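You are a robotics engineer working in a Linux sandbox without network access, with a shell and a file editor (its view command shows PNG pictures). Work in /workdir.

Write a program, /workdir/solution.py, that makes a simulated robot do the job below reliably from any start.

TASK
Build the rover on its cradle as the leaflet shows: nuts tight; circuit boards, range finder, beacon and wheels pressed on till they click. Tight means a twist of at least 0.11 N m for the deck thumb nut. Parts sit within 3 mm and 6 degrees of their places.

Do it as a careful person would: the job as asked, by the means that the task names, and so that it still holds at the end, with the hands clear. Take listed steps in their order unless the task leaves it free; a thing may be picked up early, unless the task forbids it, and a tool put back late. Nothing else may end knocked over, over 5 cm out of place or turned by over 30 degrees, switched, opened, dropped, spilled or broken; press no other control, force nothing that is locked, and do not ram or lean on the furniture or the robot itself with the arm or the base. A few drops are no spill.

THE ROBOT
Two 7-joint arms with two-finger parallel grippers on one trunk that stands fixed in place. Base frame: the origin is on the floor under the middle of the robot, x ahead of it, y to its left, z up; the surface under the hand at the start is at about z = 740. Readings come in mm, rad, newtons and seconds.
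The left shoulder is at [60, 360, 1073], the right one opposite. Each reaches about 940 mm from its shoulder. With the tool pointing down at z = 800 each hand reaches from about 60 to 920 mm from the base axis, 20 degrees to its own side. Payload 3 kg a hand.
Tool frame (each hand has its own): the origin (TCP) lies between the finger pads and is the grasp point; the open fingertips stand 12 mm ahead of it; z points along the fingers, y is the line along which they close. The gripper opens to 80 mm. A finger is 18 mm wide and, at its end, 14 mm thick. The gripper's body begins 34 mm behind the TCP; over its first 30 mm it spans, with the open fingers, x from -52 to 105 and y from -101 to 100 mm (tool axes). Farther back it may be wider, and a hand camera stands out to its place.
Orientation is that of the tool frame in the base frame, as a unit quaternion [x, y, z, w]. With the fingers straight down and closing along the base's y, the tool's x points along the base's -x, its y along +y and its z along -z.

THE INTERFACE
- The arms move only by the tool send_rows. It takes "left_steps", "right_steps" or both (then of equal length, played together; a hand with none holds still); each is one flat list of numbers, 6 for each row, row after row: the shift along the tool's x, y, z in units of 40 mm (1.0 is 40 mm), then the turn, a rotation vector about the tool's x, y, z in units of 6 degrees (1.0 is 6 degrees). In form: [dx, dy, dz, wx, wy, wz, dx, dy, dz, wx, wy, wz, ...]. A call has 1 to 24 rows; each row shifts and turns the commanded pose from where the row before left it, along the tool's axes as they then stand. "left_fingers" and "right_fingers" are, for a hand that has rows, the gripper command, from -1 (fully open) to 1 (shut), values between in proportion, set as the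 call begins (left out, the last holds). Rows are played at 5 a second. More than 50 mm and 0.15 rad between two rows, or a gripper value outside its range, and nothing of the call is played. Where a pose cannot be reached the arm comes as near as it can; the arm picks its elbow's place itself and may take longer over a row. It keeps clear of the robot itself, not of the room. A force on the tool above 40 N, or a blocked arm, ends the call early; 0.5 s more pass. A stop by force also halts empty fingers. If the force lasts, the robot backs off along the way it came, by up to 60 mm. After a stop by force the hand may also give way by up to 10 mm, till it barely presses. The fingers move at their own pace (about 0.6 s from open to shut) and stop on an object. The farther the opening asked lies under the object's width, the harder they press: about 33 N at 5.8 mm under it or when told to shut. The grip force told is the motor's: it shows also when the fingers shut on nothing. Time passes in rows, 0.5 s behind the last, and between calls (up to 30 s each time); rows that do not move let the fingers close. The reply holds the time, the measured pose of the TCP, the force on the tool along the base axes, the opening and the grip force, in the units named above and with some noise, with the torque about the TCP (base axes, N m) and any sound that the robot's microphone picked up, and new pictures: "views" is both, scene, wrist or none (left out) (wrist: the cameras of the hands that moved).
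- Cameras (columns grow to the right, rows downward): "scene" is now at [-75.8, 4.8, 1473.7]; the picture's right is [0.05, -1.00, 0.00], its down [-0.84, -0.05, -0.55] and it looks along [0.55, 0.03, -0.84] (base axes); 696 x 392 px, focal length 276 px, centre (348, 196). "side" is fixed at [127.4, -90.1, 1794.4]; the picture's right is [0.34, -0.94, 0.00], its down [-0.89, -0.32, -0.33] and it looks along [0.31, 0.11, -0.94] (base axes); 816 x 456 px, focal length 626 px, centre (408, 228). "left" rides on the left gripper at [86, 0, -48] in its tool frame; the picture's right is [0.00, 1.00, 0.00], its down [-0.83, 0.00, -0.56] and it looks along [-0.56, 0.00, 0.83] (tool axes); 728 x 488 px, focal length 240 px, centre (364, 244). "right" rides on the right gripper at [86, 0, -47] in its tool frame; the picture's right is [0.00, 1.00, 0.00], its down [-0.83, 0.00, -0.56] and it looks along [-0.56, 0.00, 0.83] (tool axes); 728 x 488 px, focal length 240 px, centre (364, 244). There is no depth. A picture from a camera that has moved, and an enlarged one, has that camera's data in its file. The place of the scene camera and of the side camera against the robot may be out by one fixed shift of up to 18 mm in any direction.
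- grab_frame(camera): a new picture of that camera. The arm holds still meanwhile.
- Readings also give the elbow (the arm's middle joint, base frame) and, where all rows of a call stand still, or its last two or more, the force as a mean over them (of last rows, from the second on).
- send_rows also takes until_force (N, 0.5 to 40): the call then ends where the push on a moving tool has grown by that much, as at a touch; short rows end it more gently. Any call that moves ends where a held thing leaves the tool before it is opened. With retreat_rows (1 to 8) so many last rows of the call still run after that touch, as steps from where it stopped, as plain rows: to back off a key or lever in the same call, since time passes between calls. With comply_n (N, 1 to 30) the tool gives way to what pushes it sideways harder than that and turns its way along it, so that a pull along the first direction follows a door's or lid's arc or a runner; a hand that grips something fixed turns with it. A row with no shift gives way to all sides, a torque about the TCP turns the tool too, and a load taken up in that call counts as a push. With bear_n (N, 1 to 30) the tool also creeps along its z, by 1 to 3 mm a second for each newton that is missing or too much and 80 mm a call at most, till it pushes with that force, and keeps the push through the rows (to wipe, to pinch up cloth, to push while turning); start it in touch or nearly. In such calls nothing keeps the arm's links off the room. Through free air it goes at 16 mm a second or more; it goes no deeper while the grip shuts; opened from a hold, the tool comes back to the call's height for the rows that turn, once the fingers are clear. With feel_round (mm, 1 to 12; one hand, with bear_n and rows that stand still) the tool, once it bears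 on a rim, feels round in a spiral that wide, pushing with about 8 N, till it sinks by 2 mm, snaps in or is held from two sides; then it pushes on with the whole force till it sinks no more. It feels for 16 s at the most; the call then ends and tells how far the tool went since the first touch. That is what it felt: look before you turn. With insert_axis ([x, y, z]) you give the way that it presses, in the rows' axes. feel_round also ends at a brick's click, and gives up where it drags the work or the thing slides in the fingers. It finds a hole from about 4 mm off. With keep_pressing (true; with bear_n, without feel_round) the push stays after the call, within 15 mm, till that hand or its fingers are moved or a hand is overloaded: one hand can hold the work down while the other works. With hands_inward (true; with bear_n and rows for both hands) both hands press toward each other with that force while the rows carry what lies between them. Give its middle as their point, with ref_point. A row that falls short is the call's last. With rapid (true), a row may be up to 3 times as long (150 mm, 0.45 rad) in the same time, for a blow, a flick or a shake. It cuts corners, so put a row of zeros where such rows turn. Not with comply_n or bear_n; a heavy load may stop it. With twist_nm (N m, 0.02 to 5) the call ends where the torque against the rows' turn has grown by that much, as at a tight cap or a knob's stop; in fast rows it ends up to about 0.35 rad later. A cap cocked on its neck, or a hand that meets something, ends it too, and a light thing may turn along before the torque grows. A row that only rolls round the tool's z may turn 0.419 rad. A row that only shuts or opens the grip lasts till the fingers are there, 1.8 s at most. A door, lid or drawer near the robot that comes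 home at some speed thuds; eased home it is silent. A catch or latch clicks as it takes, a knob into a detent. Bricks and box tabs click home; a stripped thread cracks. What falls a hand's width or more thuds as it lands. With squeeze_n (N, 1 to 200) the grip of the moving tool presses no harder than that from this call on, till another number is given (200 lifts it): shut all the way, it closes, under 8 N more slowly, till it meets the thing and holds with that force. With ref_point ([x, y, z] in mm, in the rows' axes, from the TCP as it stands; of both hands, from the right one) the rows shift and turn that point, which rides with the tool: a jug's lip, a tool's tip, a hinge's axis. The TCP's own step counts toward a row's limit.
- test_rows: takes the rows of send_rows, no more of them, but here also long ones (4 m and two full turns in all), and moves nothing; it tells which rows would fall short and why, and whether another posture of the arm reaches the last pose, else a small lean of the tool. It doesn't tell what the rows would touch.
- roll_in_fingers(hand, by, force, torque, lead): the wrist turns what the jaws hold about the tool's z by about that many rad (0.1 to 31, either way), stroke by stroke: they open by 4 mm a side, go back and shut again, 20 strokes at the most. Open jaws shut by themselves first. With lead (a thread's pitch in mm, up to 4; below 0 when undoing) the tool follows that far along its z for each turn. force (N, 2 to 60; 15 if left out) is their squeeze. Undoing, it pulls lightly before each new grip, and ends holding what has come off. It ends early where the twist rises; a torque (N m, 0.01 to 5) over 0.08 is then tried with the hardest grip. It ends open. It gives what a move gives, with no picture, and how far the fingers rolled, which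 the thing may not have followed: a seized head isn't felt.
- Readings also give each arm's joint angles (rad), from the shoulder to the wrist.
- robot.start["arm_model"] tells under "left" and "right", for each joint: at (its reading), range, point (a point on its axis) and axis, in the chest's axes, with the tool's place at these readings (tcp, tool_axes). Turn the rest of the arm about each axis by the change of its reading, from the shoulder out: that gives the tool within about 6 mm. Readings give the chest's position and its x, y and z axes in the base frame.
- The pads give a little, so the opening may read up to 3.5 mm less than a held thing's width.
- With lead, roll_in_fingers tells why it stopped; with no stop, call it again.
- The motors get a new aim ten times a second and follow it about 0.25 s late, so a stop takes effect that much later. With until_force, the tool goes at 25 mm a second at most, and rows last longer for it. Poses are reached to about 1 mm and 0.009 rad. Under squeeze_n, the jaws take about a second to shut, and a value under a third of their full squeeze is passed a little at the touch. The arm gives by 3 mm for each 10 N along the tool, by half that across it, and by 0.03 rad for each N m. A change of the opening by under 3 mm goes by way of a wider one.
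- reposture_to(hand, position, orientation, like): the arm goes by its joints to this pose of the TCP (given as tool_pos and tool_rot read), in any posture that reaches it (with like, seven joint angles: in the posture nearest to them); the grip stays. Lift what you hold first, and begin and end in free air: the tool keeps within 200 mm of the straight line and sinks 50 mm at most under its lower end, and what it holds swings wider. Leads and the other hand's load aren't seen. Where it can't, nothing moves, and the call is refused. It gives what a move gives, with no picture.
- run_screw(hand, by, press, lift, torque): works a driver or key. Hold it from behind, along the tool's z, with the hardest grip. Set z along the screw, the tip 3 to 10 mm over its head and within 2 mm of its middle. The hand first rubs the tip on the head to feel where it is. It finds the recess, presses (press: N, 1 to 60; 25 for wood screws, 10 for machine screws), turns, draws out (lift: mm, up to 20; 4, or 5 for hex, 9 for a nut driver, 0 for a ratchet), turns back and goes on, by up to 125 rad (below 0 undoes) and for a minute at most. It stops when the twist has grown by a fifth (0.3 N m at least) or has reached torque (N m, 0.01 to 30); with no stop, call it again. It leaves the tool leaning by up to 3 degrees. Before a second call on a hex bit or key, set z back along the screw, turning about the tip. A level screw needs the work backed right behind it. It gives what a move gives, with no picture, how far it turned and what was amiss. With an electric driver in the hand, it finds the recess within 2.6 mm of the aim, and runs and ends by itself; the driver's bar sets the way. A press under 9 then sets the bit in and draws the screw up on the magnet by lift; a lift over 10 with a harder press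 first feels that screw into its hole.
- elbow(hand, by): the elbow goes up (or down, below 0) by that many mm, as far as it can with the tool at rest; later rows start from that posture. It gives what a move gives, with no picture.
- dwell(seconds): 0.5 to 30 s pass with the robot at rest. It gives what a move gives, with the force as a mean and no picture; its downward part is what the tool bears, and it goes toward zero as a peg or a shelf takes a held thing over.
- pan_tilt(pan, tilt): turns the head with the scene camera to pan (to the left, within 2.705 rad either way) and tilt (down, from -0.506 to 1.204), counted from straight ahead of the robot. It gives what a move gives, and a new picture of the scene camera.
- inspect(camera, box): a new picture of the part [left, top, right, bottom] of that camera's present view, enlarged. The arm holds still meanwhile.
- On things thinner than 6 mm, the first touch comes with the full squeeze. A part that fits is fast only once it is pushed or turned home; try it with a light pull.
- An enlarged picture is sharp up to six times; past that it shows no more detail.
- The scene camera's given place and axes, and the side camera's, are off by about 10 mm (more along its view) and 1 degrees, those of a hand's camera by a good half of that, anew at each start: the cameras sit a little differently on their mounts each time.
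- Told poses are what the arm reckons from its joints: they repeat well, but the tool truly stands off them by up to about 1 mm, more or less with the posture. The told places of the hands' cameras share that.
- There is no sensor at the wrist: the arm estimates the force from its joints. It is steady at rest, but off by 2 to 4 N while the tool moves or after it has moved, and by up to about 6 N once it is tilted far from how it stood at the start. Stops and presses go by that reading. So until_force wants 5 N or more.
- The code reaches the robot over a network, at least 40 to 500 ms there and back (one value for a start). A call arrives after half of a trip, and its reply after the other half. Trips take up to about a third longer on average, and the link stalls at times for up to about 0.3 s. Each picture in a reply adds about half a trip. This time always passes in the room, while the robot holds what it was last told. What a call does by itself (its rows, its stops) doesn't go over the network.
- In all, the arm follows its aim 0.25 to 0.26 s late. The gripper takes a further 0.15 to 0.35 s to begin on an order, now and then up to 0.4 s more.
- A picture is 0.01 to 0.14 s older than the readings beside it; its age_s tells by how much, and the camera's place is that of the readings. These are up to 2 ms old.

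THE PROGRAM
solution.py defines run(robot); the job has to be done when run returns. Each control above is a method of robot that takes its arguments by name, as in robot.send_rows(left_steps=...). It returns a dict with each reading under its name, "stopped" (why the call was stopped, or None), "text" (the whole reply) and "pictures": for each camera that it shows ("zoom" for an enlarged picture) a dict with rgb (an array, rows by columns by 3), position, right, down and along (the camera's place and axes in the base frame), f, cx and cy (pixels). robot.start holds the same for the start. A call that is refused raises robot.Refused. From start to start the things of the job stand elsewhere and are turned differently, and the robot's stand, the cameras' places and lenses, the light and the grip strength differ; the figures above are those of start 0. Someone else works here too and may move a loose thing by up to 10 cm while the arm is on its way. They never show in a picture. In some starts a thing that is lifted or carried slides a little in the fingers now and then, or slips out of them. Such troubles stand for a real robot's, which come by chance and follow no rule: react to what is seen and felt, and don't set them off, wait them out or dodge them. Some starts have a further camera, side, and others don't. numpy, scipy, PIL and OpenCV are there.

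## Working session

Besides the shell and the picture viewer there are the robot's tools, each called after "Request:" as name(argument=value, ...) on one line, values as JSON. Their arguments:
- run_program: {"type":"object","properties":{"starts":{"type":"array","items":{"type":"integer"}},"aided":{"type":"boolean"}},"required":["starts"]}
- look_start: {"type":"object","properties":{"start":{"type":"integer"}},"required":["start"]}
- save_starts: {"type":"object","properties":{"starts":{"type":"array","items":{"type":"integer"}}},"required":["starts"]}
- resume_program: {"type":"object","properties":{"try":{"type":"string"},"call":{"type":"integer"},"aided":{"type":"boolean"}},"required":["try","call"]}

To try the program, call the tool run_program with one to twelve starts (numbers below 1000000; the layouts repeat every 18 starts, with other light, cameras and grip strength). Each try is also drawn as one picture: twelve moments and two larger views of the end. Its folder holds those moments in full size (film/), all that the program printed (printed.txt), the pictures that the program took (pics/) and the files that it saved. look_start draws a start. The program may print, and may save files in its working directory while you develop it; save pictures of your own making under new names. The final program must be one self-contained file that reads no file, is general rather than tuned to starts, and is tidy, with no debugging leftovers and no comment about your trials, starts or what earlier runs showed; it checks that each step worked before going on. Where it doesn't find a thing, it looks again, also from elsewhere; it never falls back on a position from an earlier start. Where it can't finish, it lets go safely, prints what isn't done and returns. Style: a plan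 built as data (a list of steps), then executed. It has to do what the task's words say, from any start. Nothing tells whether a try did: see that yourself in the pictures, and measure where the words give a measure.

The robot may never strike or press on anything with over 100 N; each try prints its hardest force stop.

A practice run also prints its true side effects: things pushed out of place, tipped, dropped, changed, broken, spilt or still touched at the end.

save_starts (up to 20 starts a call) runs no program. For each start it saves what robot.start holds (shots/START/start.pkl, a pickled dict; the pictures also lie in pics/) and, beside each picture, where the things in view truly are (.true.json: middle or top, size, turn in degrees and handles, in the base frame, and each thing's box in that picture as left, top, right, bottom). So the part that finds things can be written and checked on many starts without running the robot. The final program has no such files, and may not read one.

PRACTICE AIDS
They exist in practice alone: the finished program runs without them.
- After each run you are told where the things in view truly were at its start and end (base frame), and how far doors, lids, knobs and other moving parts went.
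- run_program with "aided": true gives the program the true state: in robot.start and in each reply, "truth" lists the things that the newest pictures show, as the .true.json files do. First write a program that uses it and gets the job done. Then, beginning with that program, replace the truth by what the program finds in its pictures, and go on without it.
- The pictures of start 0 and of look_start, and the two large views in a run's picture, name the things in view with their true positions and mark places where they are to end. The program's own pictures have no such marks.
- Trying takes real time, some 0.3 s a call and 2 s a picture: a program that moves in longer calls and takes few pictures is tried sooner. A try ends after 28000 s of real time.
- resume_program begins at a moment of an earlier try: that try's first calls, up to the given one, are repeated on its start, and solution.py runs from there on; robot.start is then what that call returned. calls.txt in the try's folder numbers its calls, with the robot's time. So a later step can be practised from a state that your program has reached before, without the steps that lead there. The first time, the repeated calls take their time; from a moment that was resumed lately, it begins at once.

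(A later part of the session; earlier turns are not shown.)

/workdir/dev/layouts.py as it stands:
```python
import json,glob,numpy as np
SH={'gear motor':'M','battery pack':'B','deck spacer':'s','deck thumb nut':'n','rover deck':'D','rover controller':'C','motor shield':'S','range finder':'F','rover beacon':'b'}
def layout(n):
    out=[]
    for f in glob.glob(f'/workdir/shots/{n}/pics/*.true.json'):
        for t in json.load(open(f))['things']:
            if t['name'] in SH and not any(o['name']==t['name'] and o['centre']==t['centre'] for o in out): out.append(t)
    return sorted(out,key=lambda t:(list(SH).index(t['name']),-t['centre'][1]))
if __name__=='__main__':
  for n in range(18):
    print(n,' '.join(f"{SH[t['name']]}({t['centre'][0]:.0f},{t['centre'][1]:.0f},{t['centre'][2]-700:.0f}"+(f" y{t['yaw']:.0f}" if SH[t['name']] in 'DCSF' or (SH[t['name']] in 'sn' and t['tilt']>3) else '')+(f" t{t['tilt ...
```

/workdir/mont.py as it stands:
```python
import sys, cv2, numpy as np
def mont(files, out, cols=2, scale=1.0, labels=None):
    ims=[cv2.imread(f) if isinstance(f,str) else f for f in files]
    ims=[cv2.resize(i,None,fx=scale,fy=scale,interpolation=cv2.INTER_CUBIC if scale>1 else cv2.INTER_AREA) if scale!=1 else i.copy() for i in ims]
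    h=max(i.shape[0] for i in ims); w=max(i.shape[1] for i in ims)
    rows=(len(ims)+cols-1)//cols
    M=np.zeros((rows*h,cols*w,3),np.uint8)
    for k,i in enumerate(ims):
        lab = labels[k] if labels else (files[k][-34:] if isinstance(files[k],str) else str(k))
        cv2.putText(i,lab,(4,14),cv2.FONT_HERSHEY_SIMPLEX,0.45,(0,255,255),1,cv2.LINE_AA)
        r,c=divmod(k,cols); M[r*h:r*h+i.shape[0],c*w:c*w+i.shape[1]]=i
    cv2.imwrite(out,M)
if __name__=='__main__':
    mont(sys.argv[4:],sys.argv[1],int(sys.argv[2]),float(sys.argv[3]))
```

```bash
cd /workdir; ls; ls src dev runs; wc -l src/*.py dev/*.py solution.py; cat src/a_geom.py
```

```text
dev
mont.py
pics
runs
shots
solution.py
src
start0
v
dev:
corr.pkl
dlib.py
e1.py
e2.py
e3.py
e4.py
e5.py
kin0.py
layouts.py
m_chassis.py
m_parts.py
pfit.py
t.py
xlib.py

runs:
002_start0
003_start0
004_start0
005_start0
005_start1
005_start2
005_start3
006_start0
006_start18
006_start36
006_start54
006_start72
007_start23
007_start29
007_start34
007_start41
007_start47
007_start52

src:
a_geom.py
b_view.py
c_parts.py
e_arm.py
  172 src/a_geom.py
  123 src/b_view.py
  117 src/c_parts.py
  139 src/e_arm.py
   22 dev/dlib.py
   20 dev/e1.py
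   45 dev/e2.py
   12 dev/e3.py
   54 dev/e4.py
   37 dev/e5.py
   65 dev/kin0.py
   11 dev/layouts.py
   25 dev/m_chassis.py
  113 dev/m_parts.py
   62 dev/pfit.py
    8 dev/t.py
   64 dev/xlib.py
  588 solution.py
 1677 total
import itertools

import cv2
import numpy as np
from scipy.spatial.transform import Rotation

cv2.setNumThreads(1)

# ----------------------------------------------------------------------------
# Frames and solids (mm and degrees; a pose is a 4 x 4 matrix)
# ----------------------------------------------------------------------------

X, Y, Z = np.eye(3)
MATERIALS = ["wood", "mat", "black", "white", "yellow", "orange", "red", "green", "blue", "metal"]
WOOD, MAT, METAL = (MATERIALS.index(name) for name in ("wood", "mat", "metal"))


def frame(place=(0, 0, 0), axes=np.eye(3)):
    pose = np.eye(4)
    pose[:3, :3], pose[:3, 3] = axes, place
    return pose


def shift(x=0.0, y=0.0, z=0.0):
    return frame((x, y, z))


def turn(axis, degrees):
    return frame(axes=Rotation.from_rotvec(np.radians(degrees) * np.asarray(axis, float)).as_matrix())


def inverse(pose):
    return frame(-pose[:3, :3].T @ pose[:3, 3], pose[:3, :3].T)


def moved(pose, points):
    return np.asarray(points) @ pose[:3, :3].T + pose[:3, 3]


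def nudged(pose, twist):
    """The pose shifted by twist[:3] and turned about its own origin by twist[3:] (rad)."""
    return frame(pose[:3, 3] + twist[:3], Rotation.from_rotvec(twist[3:]).as_matrix() @ pose[:3, :3])


def twist_between(a, b):
    return np.r_[b[:3, 3] - a[:3, 3], Rotation.from_matrix(b[:3, :3] @ a[:3, :3].T).as_rotvec()]


def gap(a, b):
    """Distance and angle between two poses."""
    twist = twist_between(a, b)
    return np.linalg.norm(twist[:3]), np.degrees(np.linalg.norm(twist[3:]))


def unit(v):
    return v / np.maximum(np.linalg.norm(v, axis=-1, keepdims=True), 1e-9)


def loft(material, rings, axis):
    """A convex solid through rings given as (outline, height along the axis)."""
    points = np.array([np.c_[outline, np.full(len(outline), height)] for outline, height in rings], float)
    return material, np.roll(points, axis + 1, axis=2)


def block(material, x, y, z, axis=2, radius=0.0, bevel=0.0):
    """A box between the given limits, rounded about one axis and bevelled at that axis's ends."""
    (a0, a1), (b0, b1), (low, high) = np.roll([sorted(x), sorted(y), sorted(z)], -axis - 1, axis=0)

    def outline(inset):
        r = max(radius - inset, 0.05) if radius else 0
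        k = inset + r
        corners = [(a1 - k, b1 - k), (a0 + k, b1 - k), (a0 + k, b0 + k), (a1 - k, b0 + k)]
        steps = np.linspace(0, 90, 5 if radius > 2.5 else 2) if radius else [0]
        return [(a + r * np.cos(t), b + r * np.sin(t))
                for i, (a, b) in enumerate(corners) for t in np.radians(90 * i + np.array(steps))]

    levels = [(bevel, low), (0, low + bevel), (0, high - bevel), (bevel, high)] if bevel else [(0, low), (0, high)]
    return loft(material, [(outline(inset), height) for inset, height in levels], axis)


def rod(material, centre, profile, axis=2, sides=24):
    """A turned solid; the profile lists (height, radius) with rising height."""
    t = np.arange(sides) * 2 * np.pi / sides
    circle = np.c_[np.cos(t), np.sin(t)]
    return loft(material, [(np.add(centre, r * circle), height) for height, r in profile], axis)


def placed(pose, solids):
    return [(material, moved(pose, rings)) for material, rings in solids]


class Shape:
    """A union of convex solids, with what is needed to cast rays at it and to find its edges."""

    def __init__(self, solids):
        self.solids = solids
        normals, offsets, materials, ends, faces, self.first = [], [], [], [], [], []
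        for material, rings in solids:
            m, n, _ = rings.shape
            ahead = np.roll(rings, -1, axis=1)
            sides = unit(np.cross(ahead[:-1] - rings[:-1], rings[1:] - rings[:-1])).reshape(-1, 3)
            up = unit(np.cross(rings[0], ahead[0]).sum(0))
            normal = np.vstack([sides, -up, up])
            base = len(materials)
            self.first.append(base)
            normals.append(normal)
            offsets.append((rings.reshape(-1, 3) @ normal.T).max(0))
            materials += [MATERIALS.index(material)] * len(normal)
            band = base + np.arange((m - 1) * n).reshape(m - 1, n)
            stack = np.vstack([np.full(n, base + len(sides)), band, np.full(n, base + len(sides) + 1)])
            ends += [np.stack([rings, ahead], 2).reshape(-1, 2, 3), np.stack([rings[:-1], rings[1:]], 2).reshape(-1, 2, 3)]
            faces += [np.stack([stack[:-1], stack[1:]], 2).reshape(-1, 2),
                      np.stack([np.roll(band, 1, axis=1), band], 2).reshape(-1, 2)]
        self.normals, self.offsets = np.vstack(normals), np.concatenate(offsets)
        self.materials, self.ends, self.faces = np.array(materials), np.vstack(ends), np.vstack(faces)
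        self.sharp = (self.normals[self.faces[:, 0]] * self.normals[self.faces[:, 1]]).sum(1) < 0.85
        self.spans = list(zip(self.first, self.first[1:] + [len(materials)]))
        self.hulls = [rings.reshape(-1, 3) for _, rings in solids]
        self.corners = np.vstack(self.hulls)
        self.low, self.high = self.corners.min(0), self.corners.max(0)
        self.middle, self.radius = (self.low + self.high) / 2, np.linalg.norm(self.high - self.low) / 2
        self.centres = np.array([hull.mean(0) for hull in self.hulls])
        self.radii = np.array([np.linalg.norm(hull - hull.mean(0), axis=1).max() for hull in self.hulls])

    def cast(self, origin, rays):
        """For unit rays from one origin: the distance to the first face hit, and that face (-1: none)."""
        depth, face = np.full(len(rays), np.inf), np.full(len(rays), -1)
        toward = self.centres - origin
        passing = (toward @ rays.T).clip(0) ** 2 >= ((toward ** 2).sum(1) - self.radii ** 2)[:, None]
        for solid in np.flatnonzero(passing.any(1)):
            (a, b), near = self.spans[solid], np.flatnonzero(passing[solid])
            slope = rays[near] @ self.normals[a:b].T
            slope[np.abs(slope) < 1e-9] = 1e-9
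            t = (self.offsets[a:b] - self.normals[a:b] @ origin) / slope
            enter = np.where(slope < 0, t, -np.inf)
            which = enter.argmax(1)
            enter = enter[np.arange(len(near)), which]
            hit = (enter > 0) & (enter < np.where(slope > 0, t, np.inf).min(1)) & (enter < depth[near])
            depth[near[hit]], face[near[hit]] = enter[hit], a + which[hit]
        return depth, face

    def distance(self, points):
        """Roughly how far each point lies outside the shape (below zero: inside)."""
        return np.maximum.reduceat(points @ self.normals.T - self.offsets, self.first, axis=1).min(1)

    def skin(self, spacing):
        """Points spread over the surface, edges and corners included."""
        found = []
        for _, rings in self.solids:
            middles = rings.mean(1, keepdims=True) + np.zeros_like(rings)
            mesh = np.concatenate([middles[:1], rings, middles[-1:]])
            mesh = np.concatenate([mesh, mesh[:, :1]], 1)
            for axis in (0, 1):
                lengths = np.linalg.norm(np.diff(mesh, axis=axis), axis=2).max(1 - axis)
                at = np.concatenate([i + np.arange(0, 1, spacing / max(d, spacing)) for i, d in enumerate(lengths)])
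                at = np.r_[at, len(lengths)]
                mesh = np.apply_along_axis(lambda line: np.interp(at, np.arange(len(line)), line), axis, mesh)
            found.append(mesh.reshape(-1, 3))
        points = np.vstack(found)
        points = points[np.argsort(-np.linalg.norm(points - self.middle, axis=1))]
        return points[np.unique(np.round(points / spacing * 1.3), axis=0, return_index=True)[1]]

    def outline(self, eye, spacing):
        """Points along the silhouettes and creases as seen from the eye, with the edges' directions."""
        front = (self.normals @ eye > self.offsets)[self.faces]
        ends = self.ends[(front[:, 0] != front[:, 1]) | (front[:, 0] & self.sharp)]
        step = ends[:, 1] - ends[:, 0]
        length = np.linalg.norm(np.cross(step, unit(ends[:, 0] - eye)), axis=1) + 1e-9
        total = np.cumsum(length)
        at = np.arange(spacing / 2, total[-1], max(spacing, total[-1] / 1500))
        i = np.searchsorted(total, at)
        return ends[i, 1] - step[i] * ((total[i] - at) / length[i])[:, None], unit(step[i])
```

```bash
cd /workdir; cat src/b_view.py src/c_parts.py
```

```text
# ----------------------------------------------------------------------------
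# Pictures and the fitting of shapes to them
# ----------------------------------------------------------------------------

class View:
    """One picture of a hand's camera."""

    def __init__(self, picture, tool, mount, opening, cast=None):
        self.rgb, self.tool, self.camera, self.opening = picture["rgb"], tool, tool @ mount, opening
        self.hiders = [(PALM, tool)] + [(FINGER, tool @ pose) for pose in finger_poses(opening)]
        self.f, self.centre = picture["f"], np.array([picture["cx"], picture["cy"]]) - 0.5
        self.size = np.array(self.rgb.shape[1::-1])
        self.tones = cv2.GaussianBlur(np.log(self.rgb.astype(np.float32) + 20), (0, 0), 0.9)
        self.grain = 1.5 * np.median(np.abs(np.diff(self.tones[::7], axis=1))) + 0.002
        self.odds = None

    def project(self, points):
        local = moved(inverse(self.camera), points)
        return self.centre + self.f * local[..., :2] / np.maximum(local[..., 2:], 1.0)

    def rays(self, pixels):
        flat = (np.asarray(pixels, float) - self.centre) / self.f
        return unit(np.concatenate([flat, np.ones_like(flat[..., :1])], -1)) @ self.camera[:3, :3].T

    def at_height(self, pixels, z):
        rays, eye = self.rays(pixels), self.camera[:3, 3]
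        return eye + rays * (z - eye[2]) / np.minimum(rays[..., 2:], -0.02)

    def inside(self, pixels, margin=0):
        return ((pixels >= margin) & (pixels <= self.size - 1 - margin)).all(-1)

    def pixel_size(self, point):
        return max(moved(inverse(self.camera), point)[2], 1.0) / self.f

    def cast(self, shape, pose, pixels):
        return shape.cast(moved(inverse(pose), self.camera[:3, 3]), self.rays(pixels) @ pose[:3, :3])

    def free_depth(self, pixels):
        depth = np.full(len(pixels), np.inf)
        for shape, pose in self.hiders:
            depth = np.minimum(depth, self.cast(shape, pose, pixels)[0])
        return depth


def sample(image, pixels):
    maps = np.asarray(pixels, np.float32).reshape(len(pixels), -1, 2)
    values = cv2.remap(image, maps, None, cv2.INTER_LINEAR, borderMode=cv2.BORDER_REPLICATE)
    return values.reshape(np.shape(pixels)[:-1] + image.shape[2:])


class Edges:
    """The visible edge points of a shape in a view, each with the picture's edges found beside it."""

    def __init__(self, view, shape, pose, reach):
        self.view = view
        eye, scale = view.camera[:3, 3], view.pixel_size(moved(pose, shape.middle))
        points, along = shape.outline(moved(inverse(pose), eye), 4 * scale)
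        world = moved(pose, points)
        pixels = view.project(world)
        across = unit(view.project(world + 0.1 * along @ pose[:3, :3].T) - pixels)[:, ::-1] * [1, -1]
        distance = np.linalg.norm(world - eye, axis=1)
        (depth_a, face_a), (depth_b, face_b) = (view.cast(shape, pose, pixels + s * across) for s in (-0.8, 0.8))
        kinds = np.c_[shape.materials[face_a], shape.materials[face_b]]
        kinds[np.c_[face_a, face_b] < 0] = -1
        creased = (shape.normals[face_a] * shape.normals[face_b]).sum(1) < 0.9
        keep = view.inside(pixels, 3) & (np.abs(np.minimum(depth_a, depth_b) - distance) < 0.7 + 4 * scale)
        keep &= (kinds[:, 0] != kinds[:, 1]) | creased
        for s in (-1, 1):
            keep[keep] = view.free_depth(pixels[keep] + s * across[keep] * (2 + 0.3 / scale)) > distance[keep] - 1.5
        self.points, self.across, self.kinds = points[keep], across[keep], kinds[keep]
        self.count = keep.sum()
        if self.count:
            self.search(pixels[keep], max(reach / scale, 4.0))

    def search(self, pixels, reach):
        """Keeps the three likeliest edges on the line across each point."""
        view, across = self.view, self.across
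        steps = np.arange(-np.ceil(reach) - 2, np.ceil(reach) + 3)
        line = pixels[:, None] + steps[:, None] * across[:, None]
        aside = (across[:, ::-1] * [1, -1])[:, None]
        tones = sum(sample(view.tones, line + k * aside) for k in (-2, 0, 2)) / 3
        slope = np.linalg.norm(tones[:, 2:] - tones[:, :-2], axis=2) / 2
        before, here, after = slope[:, :-2], slope[:, 1:-1], slope[:, 2:]
        peak = (here > before) & (here >= after)
        offsets = steps[2:-2] + np.where(peak, 0.5 * (after - before) / np.maximum(2 * here - before - after, 1e-6), 0)
        strength = (here - 1.5 * view.grain).clip(0)
        strength = peak * strength / (strength + 0.03) * view.inside(line[:, 2:-2], 2)
        strength *= np.minimum(1, 1.5 * here / cv2.dilate(here, np.ones((1, 9), np.uint8)).clip(1e-6))
        if view.odds is not None:
            strength *= self.colour_support(line[:, 2:-2])
        best = np.argsort(-strength * np.exp(-(offsets / reach) ** 2), axis=1)[:, :3]
        self.strength = np.take_along_axis(strength, best, 1)
        self.found = (pixels * across).sum(1)[:, None] + np.take_along_axis(offsets, best, 1)

    def colour_support(self, line):
        """How well the colours on both sides of each place on the lines suit the expected materials."""
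        support = np.ones(line.shape[:2])
        for side, sign in enumerate((-1, 1)):
            own, other = self.kinds[:, side], self.kinds[:, 1 - side]
            pixels = line + sign * 3 * self.across[:, None]
            support *= np.where((own >= 0)[:, None], 0.2 + 0.8 * self.view.likeness(pixels, own),
                                1 - 0.7 * self.view.likeness(pixels, other) * (other != METAL)[:, None])
        return support

    def terms(self, pose, camera, spread):
        """Per point: the miss in mm, its weight, the point, and the direction in which it misses."""
        view = self.view
        world = moved(pose, self.points)
        local = moved(inverse(camera), world)
        scale = local[:, 2] / view.f
        flat = local[:, :2] / local[:, 2:]
        miss = (self.found - ((view.centre + view.f * flat) * self.across).sum(1)[:, None]) * scale[:, None]
        share = self.strength * np.exp(-0.5 * (miss / np.maximum(spread, 0.9 * scale)[:, None]) ** 2)
        total = share.sum(1)
        direction = np.c_[self.across, -(self.across * flat).sum(1)] @ camera[:3, :3].T
        return (share * miss).sum(1) / (total + 1e-9), total / (total + 0.25), world, direction


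def lever(points, directions, origin):
    """How a twist about the origin moves the points along their directions."""
    return np.c_[directions, np.cross(points - origin, directions)]


# ----------------------------------------------------------------------------
# The kit and the hand. Parts are drawn as they stand in the finished rover:
# x to its rear, z up, the origin in the middle of the underside.
# ----------------------------------------------------------------------------

SIDES = (1, -1)
POSTS = [(76, 40), (76, -40), (-76, 40), (-76, -40)]


def pocket(x, y, height):
    """The four chamfered walls of a pocket on the chassis."""
    (x0, x1), (y0, y1) = sorted(x), sorted(y)

    def ring(inset):
        return np.array([(x0 + inset, y0 + inset), (x1 - inset, y0 + inset),
                         (x1 - inset, y1 - inset), (x0 + inset, y1 - inset)])

    return [loft("black", [([ring(0)[k - 1], ring(0)[k], ring(wall)[k], ring(wall)[k - 1]], z)
                           for wall, z in ((3, 0), (3, height - 2.5), (1.9, height))], 2) for k in range(4)]


def can(material, x, radius, half_width):
    """A length of the motor's round body with its two flats."""
    arc = np.linspace(-1, 1, 7) * np.arcsin(half_width / radius)
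    outline = radius * np.array([(np.cos(t), np.sin(t)) for t in np.r_[arc + np.pi / 2, arc - np.pi / 2]])
    return loft(material, [(outline, end) for end in x], 0)


CHASSIS = Shape(
    [block("black", (-88, 88), (-53, 53), (-3.6, 0), radius=6.5)]
    + pocket((-59.5, -14.5), (-38.5, 38.5), 6)
    + [wall for s in SIDES for wall in pocket((-5.5, 66.5), (27 * s, 53 * s), 7)]
    + [rod("metal", post, [(0, 2.4), (28.7, 2.4), (31, 1.5)], sides=12) for post in POSTS])

BATTERY = Shape([
    block("blue", (-19, 19), (-35, 35), (0, 19), radius=4, bevel=2),
    block("white", (-13, 13), (-28, 28), (18.9, 19.05))])

MOTOR = Shape([
    block("yellow", (-4.5, 32), (-9.5, 9.5), (-11, 11), radius=1, bevel=0.9),
    can("yellow", (-12.5, -4), 11, 7.85), can("metal", (-27.6, -12.5), 10.5, 7.5), can("black", (-31.6, -27.6), 10.5, 7.5),
    rod("white", (0, 20.5), [(9.5, 3.5), (15.5, 3.5)], axis=1, sides=16),
    rod("white", (0, 20.5), [(15.5, 2.7), (22.7, 2.7), (23.5, 2)], axis=1, sides=16)])

SPACER = Shape([
    rod("white", (0, 0), [(-11, 5.5), (11, 5.5)]),
    rod("black", (0, 0), [(-11.05, 2.7), (11.05, 2.7)], sides=16)])

DECK = Shape(
    [block("orange", (-88, 88), (-53, 53), (0, 3), radius=6.3),
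     block("black", (-24, 24), (-18, 18), (3, 13)),
     rod("black", (66, 0), [(3, 8), (11, 8)]),
     block("black", (-74, -58), (-8, 8), (3, 11))]
    + [rod("black", post, [(2.9, 2.75), (3.02, 2.75)], sides=12) for post in POSTS])

NUT = Shape([rod("black", (0, 0), [(0, 6), (3, 6)]), rod("black", (0, 0), [(3, 9.4), (12, 9.4)])])

CONTROLLER = Shape(
    [block("metal", (-35, 35), (-28, 28), (0, 7.6)),
     block("blue", (-34.2, 34.2), (-27, 27), (7.6, 9.3)),
     block("metal", (19.1, 35), (3.1, 14.8), (9.3, 16.7)),
     block("black", (21.5, 34.5), (-15.1, -7), (9.3, 16.8)),
     block("black", (-14, 9.8), (-8, 0), (9.3, 10.8))]
    + [block("black", (-25.9, 17.8), (22.2 * s, 26.6 * s), (9.3, 17.7)) for s in SIDES])

SHIELD = Shape(
    [block("red", (-31, 31), (-27, 27), (6, 7.6)),
     block("green", (-29.7, -22.3), (-15.4, 15.4), (7.6, 16.8))]
    + [block("black", (-21, 21), (22.1 * s, 26.9 * s), (7.6, 16)) for s in SIDES]
    + [block("black", (-9.5, 9.5), (5.5 * s, 12.5 * s), (7.6, 9.2)) for s in SIDES])

FINDER = Shape(
    [block("blue", (-4, 4), (-4, 4), (0, 7)),
     block("blue", (-8, 8), (-10.8, 10.8), (7, 11)),
     block("blue", (4, 8), (-24, 24), (11, 41), axis=0, radius=0.6, bevel=0.5),
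     block("black", (1, 2.5), (-22.6, 22.6), (18.8, 39.3))]
    + [rod("metal", (13 * s, 29), [(-11, 8), (1, 8)], axis=0) for s in SIDES]
    + [rod("black", (13 * s, 29), [(-11.05, 6.3), (-10, 6.3)], axis=0, sides=16) for s in SIDES])

BEACON = Shape([
    rod("black", (0, 0), [(0, 4), (7, 4)], sides=12),
    rod("black", (0, 0), [(7, 11), (13, 11)]),
    rod("green", (0, 0), [(13, 9.8)] + [(25.2 + 9.8 * np.sin(t), 9.8 * np.cos(t)) for t in np.radians(range(0, 81, 16))])])

WHEEL = Shape([
    rod("black", (0, 0), [(-9, 28.3), (-7.8, 29.6), (7.8, 29.6), (9, 28.3)], sides=32),
    rod("yellow", (0, 0), [(-9.05, 23), (9.05, 23)], sides=32)])


def finger_solids():
    pad = [(-4.7, -8.7), (9.2, -8.7), (11.4, -7.7), (12.4, -5.5), (12.4, 5.5), (11.4, 7.7), (9.2, 8.7), (-4.7, 8.7)]

    def section(half, y0, y1):
        return [(-half, y0), (half, y0), (half, y1), (-half, y1)]

    return [loft("black", [(pad, 0), (pad, 9.5)], 1),
            loft("metal", [(pad, 9.5), (pad, 14.4)], 1),
            loft("metal", [(section(10.5, 17.8, 25.3), -22.5), (section(8.7, 8.1, 15.8), -4.7)], 2),
            block("metal", (-10.5, 10.5), (11.6, 25.3), (-40, -22.5))]


FINGER = Shape(finger_solids())
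PALM = Shape([loft("white", [([(-x, -103), (x, -103), (x, 103), (-x, 103)], z) for x, z in ((32, -112), (21, -36))], 2)])
HAND = Shape(
    PALM.solids
    + [block("black", (-52, -28), (-17, 17), (-84, -45)),
       block("black", (20, 80), (-6, 6), (-98, -68)),
       block("white", (-35, 75), (-100, 100), (-150, -108)),
       rod("white", (0, 0), [(-270, 55), (-112, 50)], sides=8)]
    + placed(shift(90, 0, -66) @ turn(Y, -34), [block("black", (-16, 16), (-16, 16), (-15, 15))]))
MOUNT = frame((85.7, 0, -47.5), Rotation.from_euler("xyz", (-34.2, 0, 90), degrees=True).as_matrix())


def finger_poses(opening):
    return [turn(Z, angle) @ shift(y=opening / 2) for angle in (0, 180)]
```

```bash
cd /workdir; cat src/e_arm.py dev/e5.py dev/dlib.py
```

```text
# ----------------------------------------------------------------------------
# The arms
# ----------------------------------------------------------------------------

class Trouble(Exception):
    """A step did not go as it should."""


class Link:
    """The robot, with its latest readings."""

    def __init__(self, robot):
        self.robot, self.readings = robot, dict(robot.start)

    def call(self, control, **arguments):
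        try:
            reply = getattr(self.robot, control)(**arguments)
        except self.robot.Refused as refusal:
            raise Trouble(f"{control} was refused: {refusal}") from None
        self.readings.update(reply)
        return reply


def pointing_down(place, yaw=0.0, lean=0.0):
    """A tool pose with the fingers down; a lean above zero raises the camera's side."""
    return shift(*place) @ turn(Z, yaw) @ turn(Y, 180 + lean)


class Arm:
    ROW_SHIFT, ROW_TURN = 40.0, np.radians(6)

    def __init__(self, link, name, side):
        self.link, self.name, self.side = link, name, side
        start = link.readings
        model = start["arm_model"][name]
        chest = frame(start["chest position"], np.array(start["chest axes"]).T)
        self.rest, self.limits = np.array(model["at"]), np.array(model["range"]).T
        self.pivots, self.axes = moved(chest, model["point"]), unit(np.array(model["axis"]) @ chest[:3, :3].T)
        self.flange = chest @ frame(model["tcp"], Rotation.from_matrix(np.array(model["tool_axes"]).T).as_matrix())
        self.lens = start["pictures"][name]
        self.mount, self.aim, self.cast = MOUNT, self.pose, None
        self.home = pointing_down((400, 400 * side, 1180), -25 * side)

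    def reading(self, what):
        return self.link.readings[f"{self.name}_{what}"]

    @property
    def pose(self):
        return frame(self.reading("tool_pos"), Rotation.from_quat(self.reading("tool_rot")).as_matrix())

    @property
    def joints(self):
        return np.array(self.reading("joint angles"))

    @property
    def opening(self):
        return self.reading("gripper_width")

    def forward(self, joints):
        """For rows of joint angles: the tool poses, and each joint's place and axis."""
        chain = np.tile(np.eye(4), (len(joints), 1, 1))
        places, axes = [], []
        for pivot, axis, angle in zip(self.pivots, self.axes, (joints - self.rest).T):
            places.append(chain[:, :3, :3] @ pivot + chain[:, :3, 3])
            axes.append(chain[:, :3, :3] @ axis)
            chain[:, :3, :3] = chain[:, :3, :3] @ Rotation.from_rotvec(np.outer(angle, axis)).as_matrix()
            chain[:, :3, 3] = places[-1] - chain[:, :3, :3] @ pivot
        return chain @ self.flange, np.stack(places, 1), np.stack(axes, 1)

    def solve(self, poses, near=None):
        """Joint angles with the elbow up for each tool pose, and a strain (infinite where out of reach)."""
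        poses = np.reshape(poses, (-1, 4, 4))
        low, high = self.limits + [[0.1, 0.1, 0.1, 0.4, 0.1, 0.75, 0.1], [-0.1] * 7]
        if near is None:
            joints = np.tile([0, 0.3, 0, 2.0, 0, 0.9, 0], (len(poses), 1))
            outward = poses[:, :3, 3] - 200 * poses[:, :3, 2] - self.pivots[0]
            joints[:, 0] = self.axes[0, 2] * np.arctan2(outward[:, 1], outward[:, 0])
            tools, _, axes = self.forward(joints)
            have, want = tools[:, :3, 1], poses[:, :3, 1]
            roll = np.arctan2((np.cross(have, want) * axes[:, 6]).sum(1), (have * want).sum(1))
            middle = (low[6] + high[6]) / 2
            joints[:, 6] = (roll - middle + np.pi) % (2 * np.pi) - np.pi + middle
        else:
            joints = np.array(np.broadcast_to(near, (len(poses), 7)))
        for settle in np.arange(20) >= 14:
            tools, places, axes = self.forward(joints)
            miss = np.c_[(poses - tools)[:, :3, 3] / 300,
                         Rotation.from_matrix(poses[:, :3, :3] @ tools[:, :3, :3].transpose(0, 2, 1)).as_rotvec()]
            slopes = np.concatenate([np.cross(axes, tools[:, None, :3, 3] - places) / 300, axes], 2)
            normal, pull = slopes @ slopes.transpose(0, 2, 1) + 1e-3 * np.eye(7), slopes @ miss[..., None]
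            normal[:, 2, 2] += 0.01
            pull[:, 2, 0] -= 0.0 if settle else 0.01 * joints[:, 2]
            step = np.linalg.solve(normal, pull)[..., 0]
            joints = np.clip(joints + step / np.maximum(1, 2 * np.abs(step).max(1, keepdims=True)), low, high)
        room = np.minimum(joints - low, high - joints)
        strain = ((1 - room / 0.5).clip(0) ** 2).sum(1) + joints[:, 2] ** 2 + 0.3 * joints[:, 4] ** 2
        return joints, np.where((np.linalg.norm(miss, axis=1) < 0.004) & (np.abs(joints[:, 2]) < 0.6), strain, np.inf)

    def swing(self, pose, joints):
        """Goes through free air by the joints."""
        reply = self.link.call("reposture_to", hand=self.name, position=pose[:3, 3].tolist(), like=joints.tolist(),
                               orientation=Rotation.from_matrix(pose[:3, :3]).as_quat().tolist())
        self.aim = self.pose if reply["stopped"] else pose
        return reply

    def rows(self, rows, opening=None, **options):
        if opening is not None:
            options[self.name + "_fingers"] = float(np.clip(1 - opening / 40, -1, 1))
        return self.link.call("send_rows", **{self.name + "_steps": np.ravel(rows).tolist()}, **options)

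    def glide(self, pose, stride=30.0, **options):
        """Goes straight to the pose, by so many mm a row at the most."""
        twist = twist_between(self.aim, pose)
        count = int(np.clip(np.ceil(max(np.linalg.norm(twist[:3]) / stride, np.linalg.norm(twist[3:]) / 0.1)), 1, 24))
        axes = [nudged(self.aim, twist * i / count)[:3, :3] for i in range(count)]
        reply = self.rows([np.r_[twist[:3] @ a / self.ROW_SHIFT, twist[3:] @ a / self.ROW_TURN] / count for a in axes], **options)
        self.aim = self.pose if reply["stopped"] else pose
        return reply

    def jaws(self, opening, **options):
        return self.rows(np.zeros(6), opening, **options)

    def look(self, point=None, size=0.0):
        """A picture from the hand's camera: all of it, or enlarged to so many mm round a point."""
        if point is None:
            picture = self.link.call("grab_frame", camera=self.name)["pictures"][self.name]
        else:
            whole = np.array(self.lens["rgb"].shape[1::-1])
            local = moved(inverse(self.pose @ self.mount), point)
            scale = self.lens["f"] / max(local[2], 10.0)
            half = whole / 2 * np.clip(size * scale / whole[1], 1 / 6, 1)
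            middle = np.clip((self.lens["cx"], self.lens["cy"]) + scale * local[:2], half, whole - half)
            box = np.round(np.r_[middle - half, middle + half]).astype(int).tolist()
            picture = self.link.call("inspect", camera=self.name, box=box)["pictures"]["zoom"]
        axes = Rotation.from_matrix(np.array([picture[k] for k in ("right", "down", "along")]).T).as_matrix()
        tool = frame(self.reading("tool_pos"), axes @ MOUNT[:3, :3].T)
        return View(picture, tool, self.mount, self.opening, self.cast)

import os,pickle,json,glob
START=int(os.getcwd().split('start')[-1])
exec(open('/workdir/dev/layouts.py').read().split("if __name__")[0])
def dump(name,arm,v):
    os.makedirs('my',exist_ok=True); cv2.imwrite(f'my/{name}.png',v.rgb[...,::-1])
    pickle.dump(dict(f=v.f,cx=v.centre[0]+.5,cy=v.centre[1]+.5,tool=v.tool,opening=v.opening,arm=arm.name),open(f'my/{name}.pkl','wb'))
def go(arm,pose):
    q,s=arm.solve(pose)
    if not np.isfinite(s[0]): return False
    try: arm.swing(pose,q[0])
    except Trouble as e: print(e); return False
    return True
def run(robot):
    link=Link(robot); arms=[Arm(link,'left',1),Arm(link,'right',-1)]
    L=layout(START%18); M=[t['centre'] for t in L if t['name']=='gear motor']; c=np.array([M[0][0]+49,(M[0][1]+M[1][1])/2,776])
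    for a in arms:
        go(a,a.home); p=a.pose[:3,3].copy(); link.call('dwell',seconds=1); print('drift',np.round(a.pose[:3,3]-p,2))
        for i,w in enumerate((80,12)):
            a.jaws(w); dump(f'finger_{a.name}{i}',a,a.look(moved(a.pose,(0,0,0)),110))
        a.jaws(80); dump(f'home_{a.name}',a,a.look())
    for a in arms:
        eye=c+[-30,225*a.side,370]; T=pointing_down((0,0,0),90*a.side,20); T[:3,3]=eye-(T@MOUNT)[:3,3]
        if not go(a,T): print('no station')
        dump(f'chassis_{a.name}',a,a.look(c,170))
        for i,(x,y) in enumerate(((-140,110),(100,110),(-140,370),(100,370))):
            dump(f'tile_{a.name}{i}',a,a.look(c+[x,y*a.side,-30],320))
        mine=[t for t in L if (t['centre'][1]>c[1])==(a.side>0)]
        for k,t in enumerate(mine):
            if t['name'] in('deck spacer','deck thumb nut') and t['tilt']<5 and k%2: continue
            P=np.array(t['centre'])
            for yaw in np.random.RandomState(START+k).permutation([0,45,90,135,180,-45,-90,-135]):
                T=pointing_down(P+[0,0,135],yaw)
                if P[0]>c[0]+100 and abs(yaw)>50: continue
                if go(a,T):
                    dump(f'close_{SH[t["name"]]}{k}_{a.name}',a,a.look(P,max(t['size'])*1.2+30)); break
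        go(a,shift(z=100)@a.pose); go(a,a.home)
import os,sys,pickle,glob,json,time
os.environ['OMP_NUM_THREADS']='1'; os.environ['OPENBLAS_NUM_THREADS']='1'
sys.path.insert(0,'/workdir')
from mont import mont
for f in sorted(glob.glob('/workdir/src/[a-z]_*.py')): exec(compile(open(f).read(),f,'exec'))
np.set_printoptions(precision=2,suppress=True,linewidth=200)
def told(d): 
    return frame(d['position'],Rotation.from_matrix(np.array([d['right'],d['down'],d['along']]).T).as_matrix())
def loadpic(path):
    d=pickle.load(open(path+'.pkl','rb')); d['rgb']=cv2.imread(path+'.png')[...,::-1].copy(); return d
def draw(view,items,img=None,up=1,gain=1.0):
    img=(view.rgb[...,::-1].astype(np.float32)*gain).clip(0,255).astype(np.uint8) if img is None else img
    if up!=1: img=cv2.resize(img,None,fx=up,fy=up,interpolation=cv2.INTER_CUBIC)
    img=np.ascontiguousarray(img)
    for shape,pose in items:
        e=Edges(view,shape,pose,1)
        if not e.count: continue
        w=e.terms(pose,view.camera,.25)[1]
        for p,k in zip(view.project(moved(pose,e.points)),w):
            q=(p+.5)*up-.5
            img[int(round(q[1])),int(round(q[0]))]=(0,255,0) if k>.4 else (255,0,255)
    return img
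```

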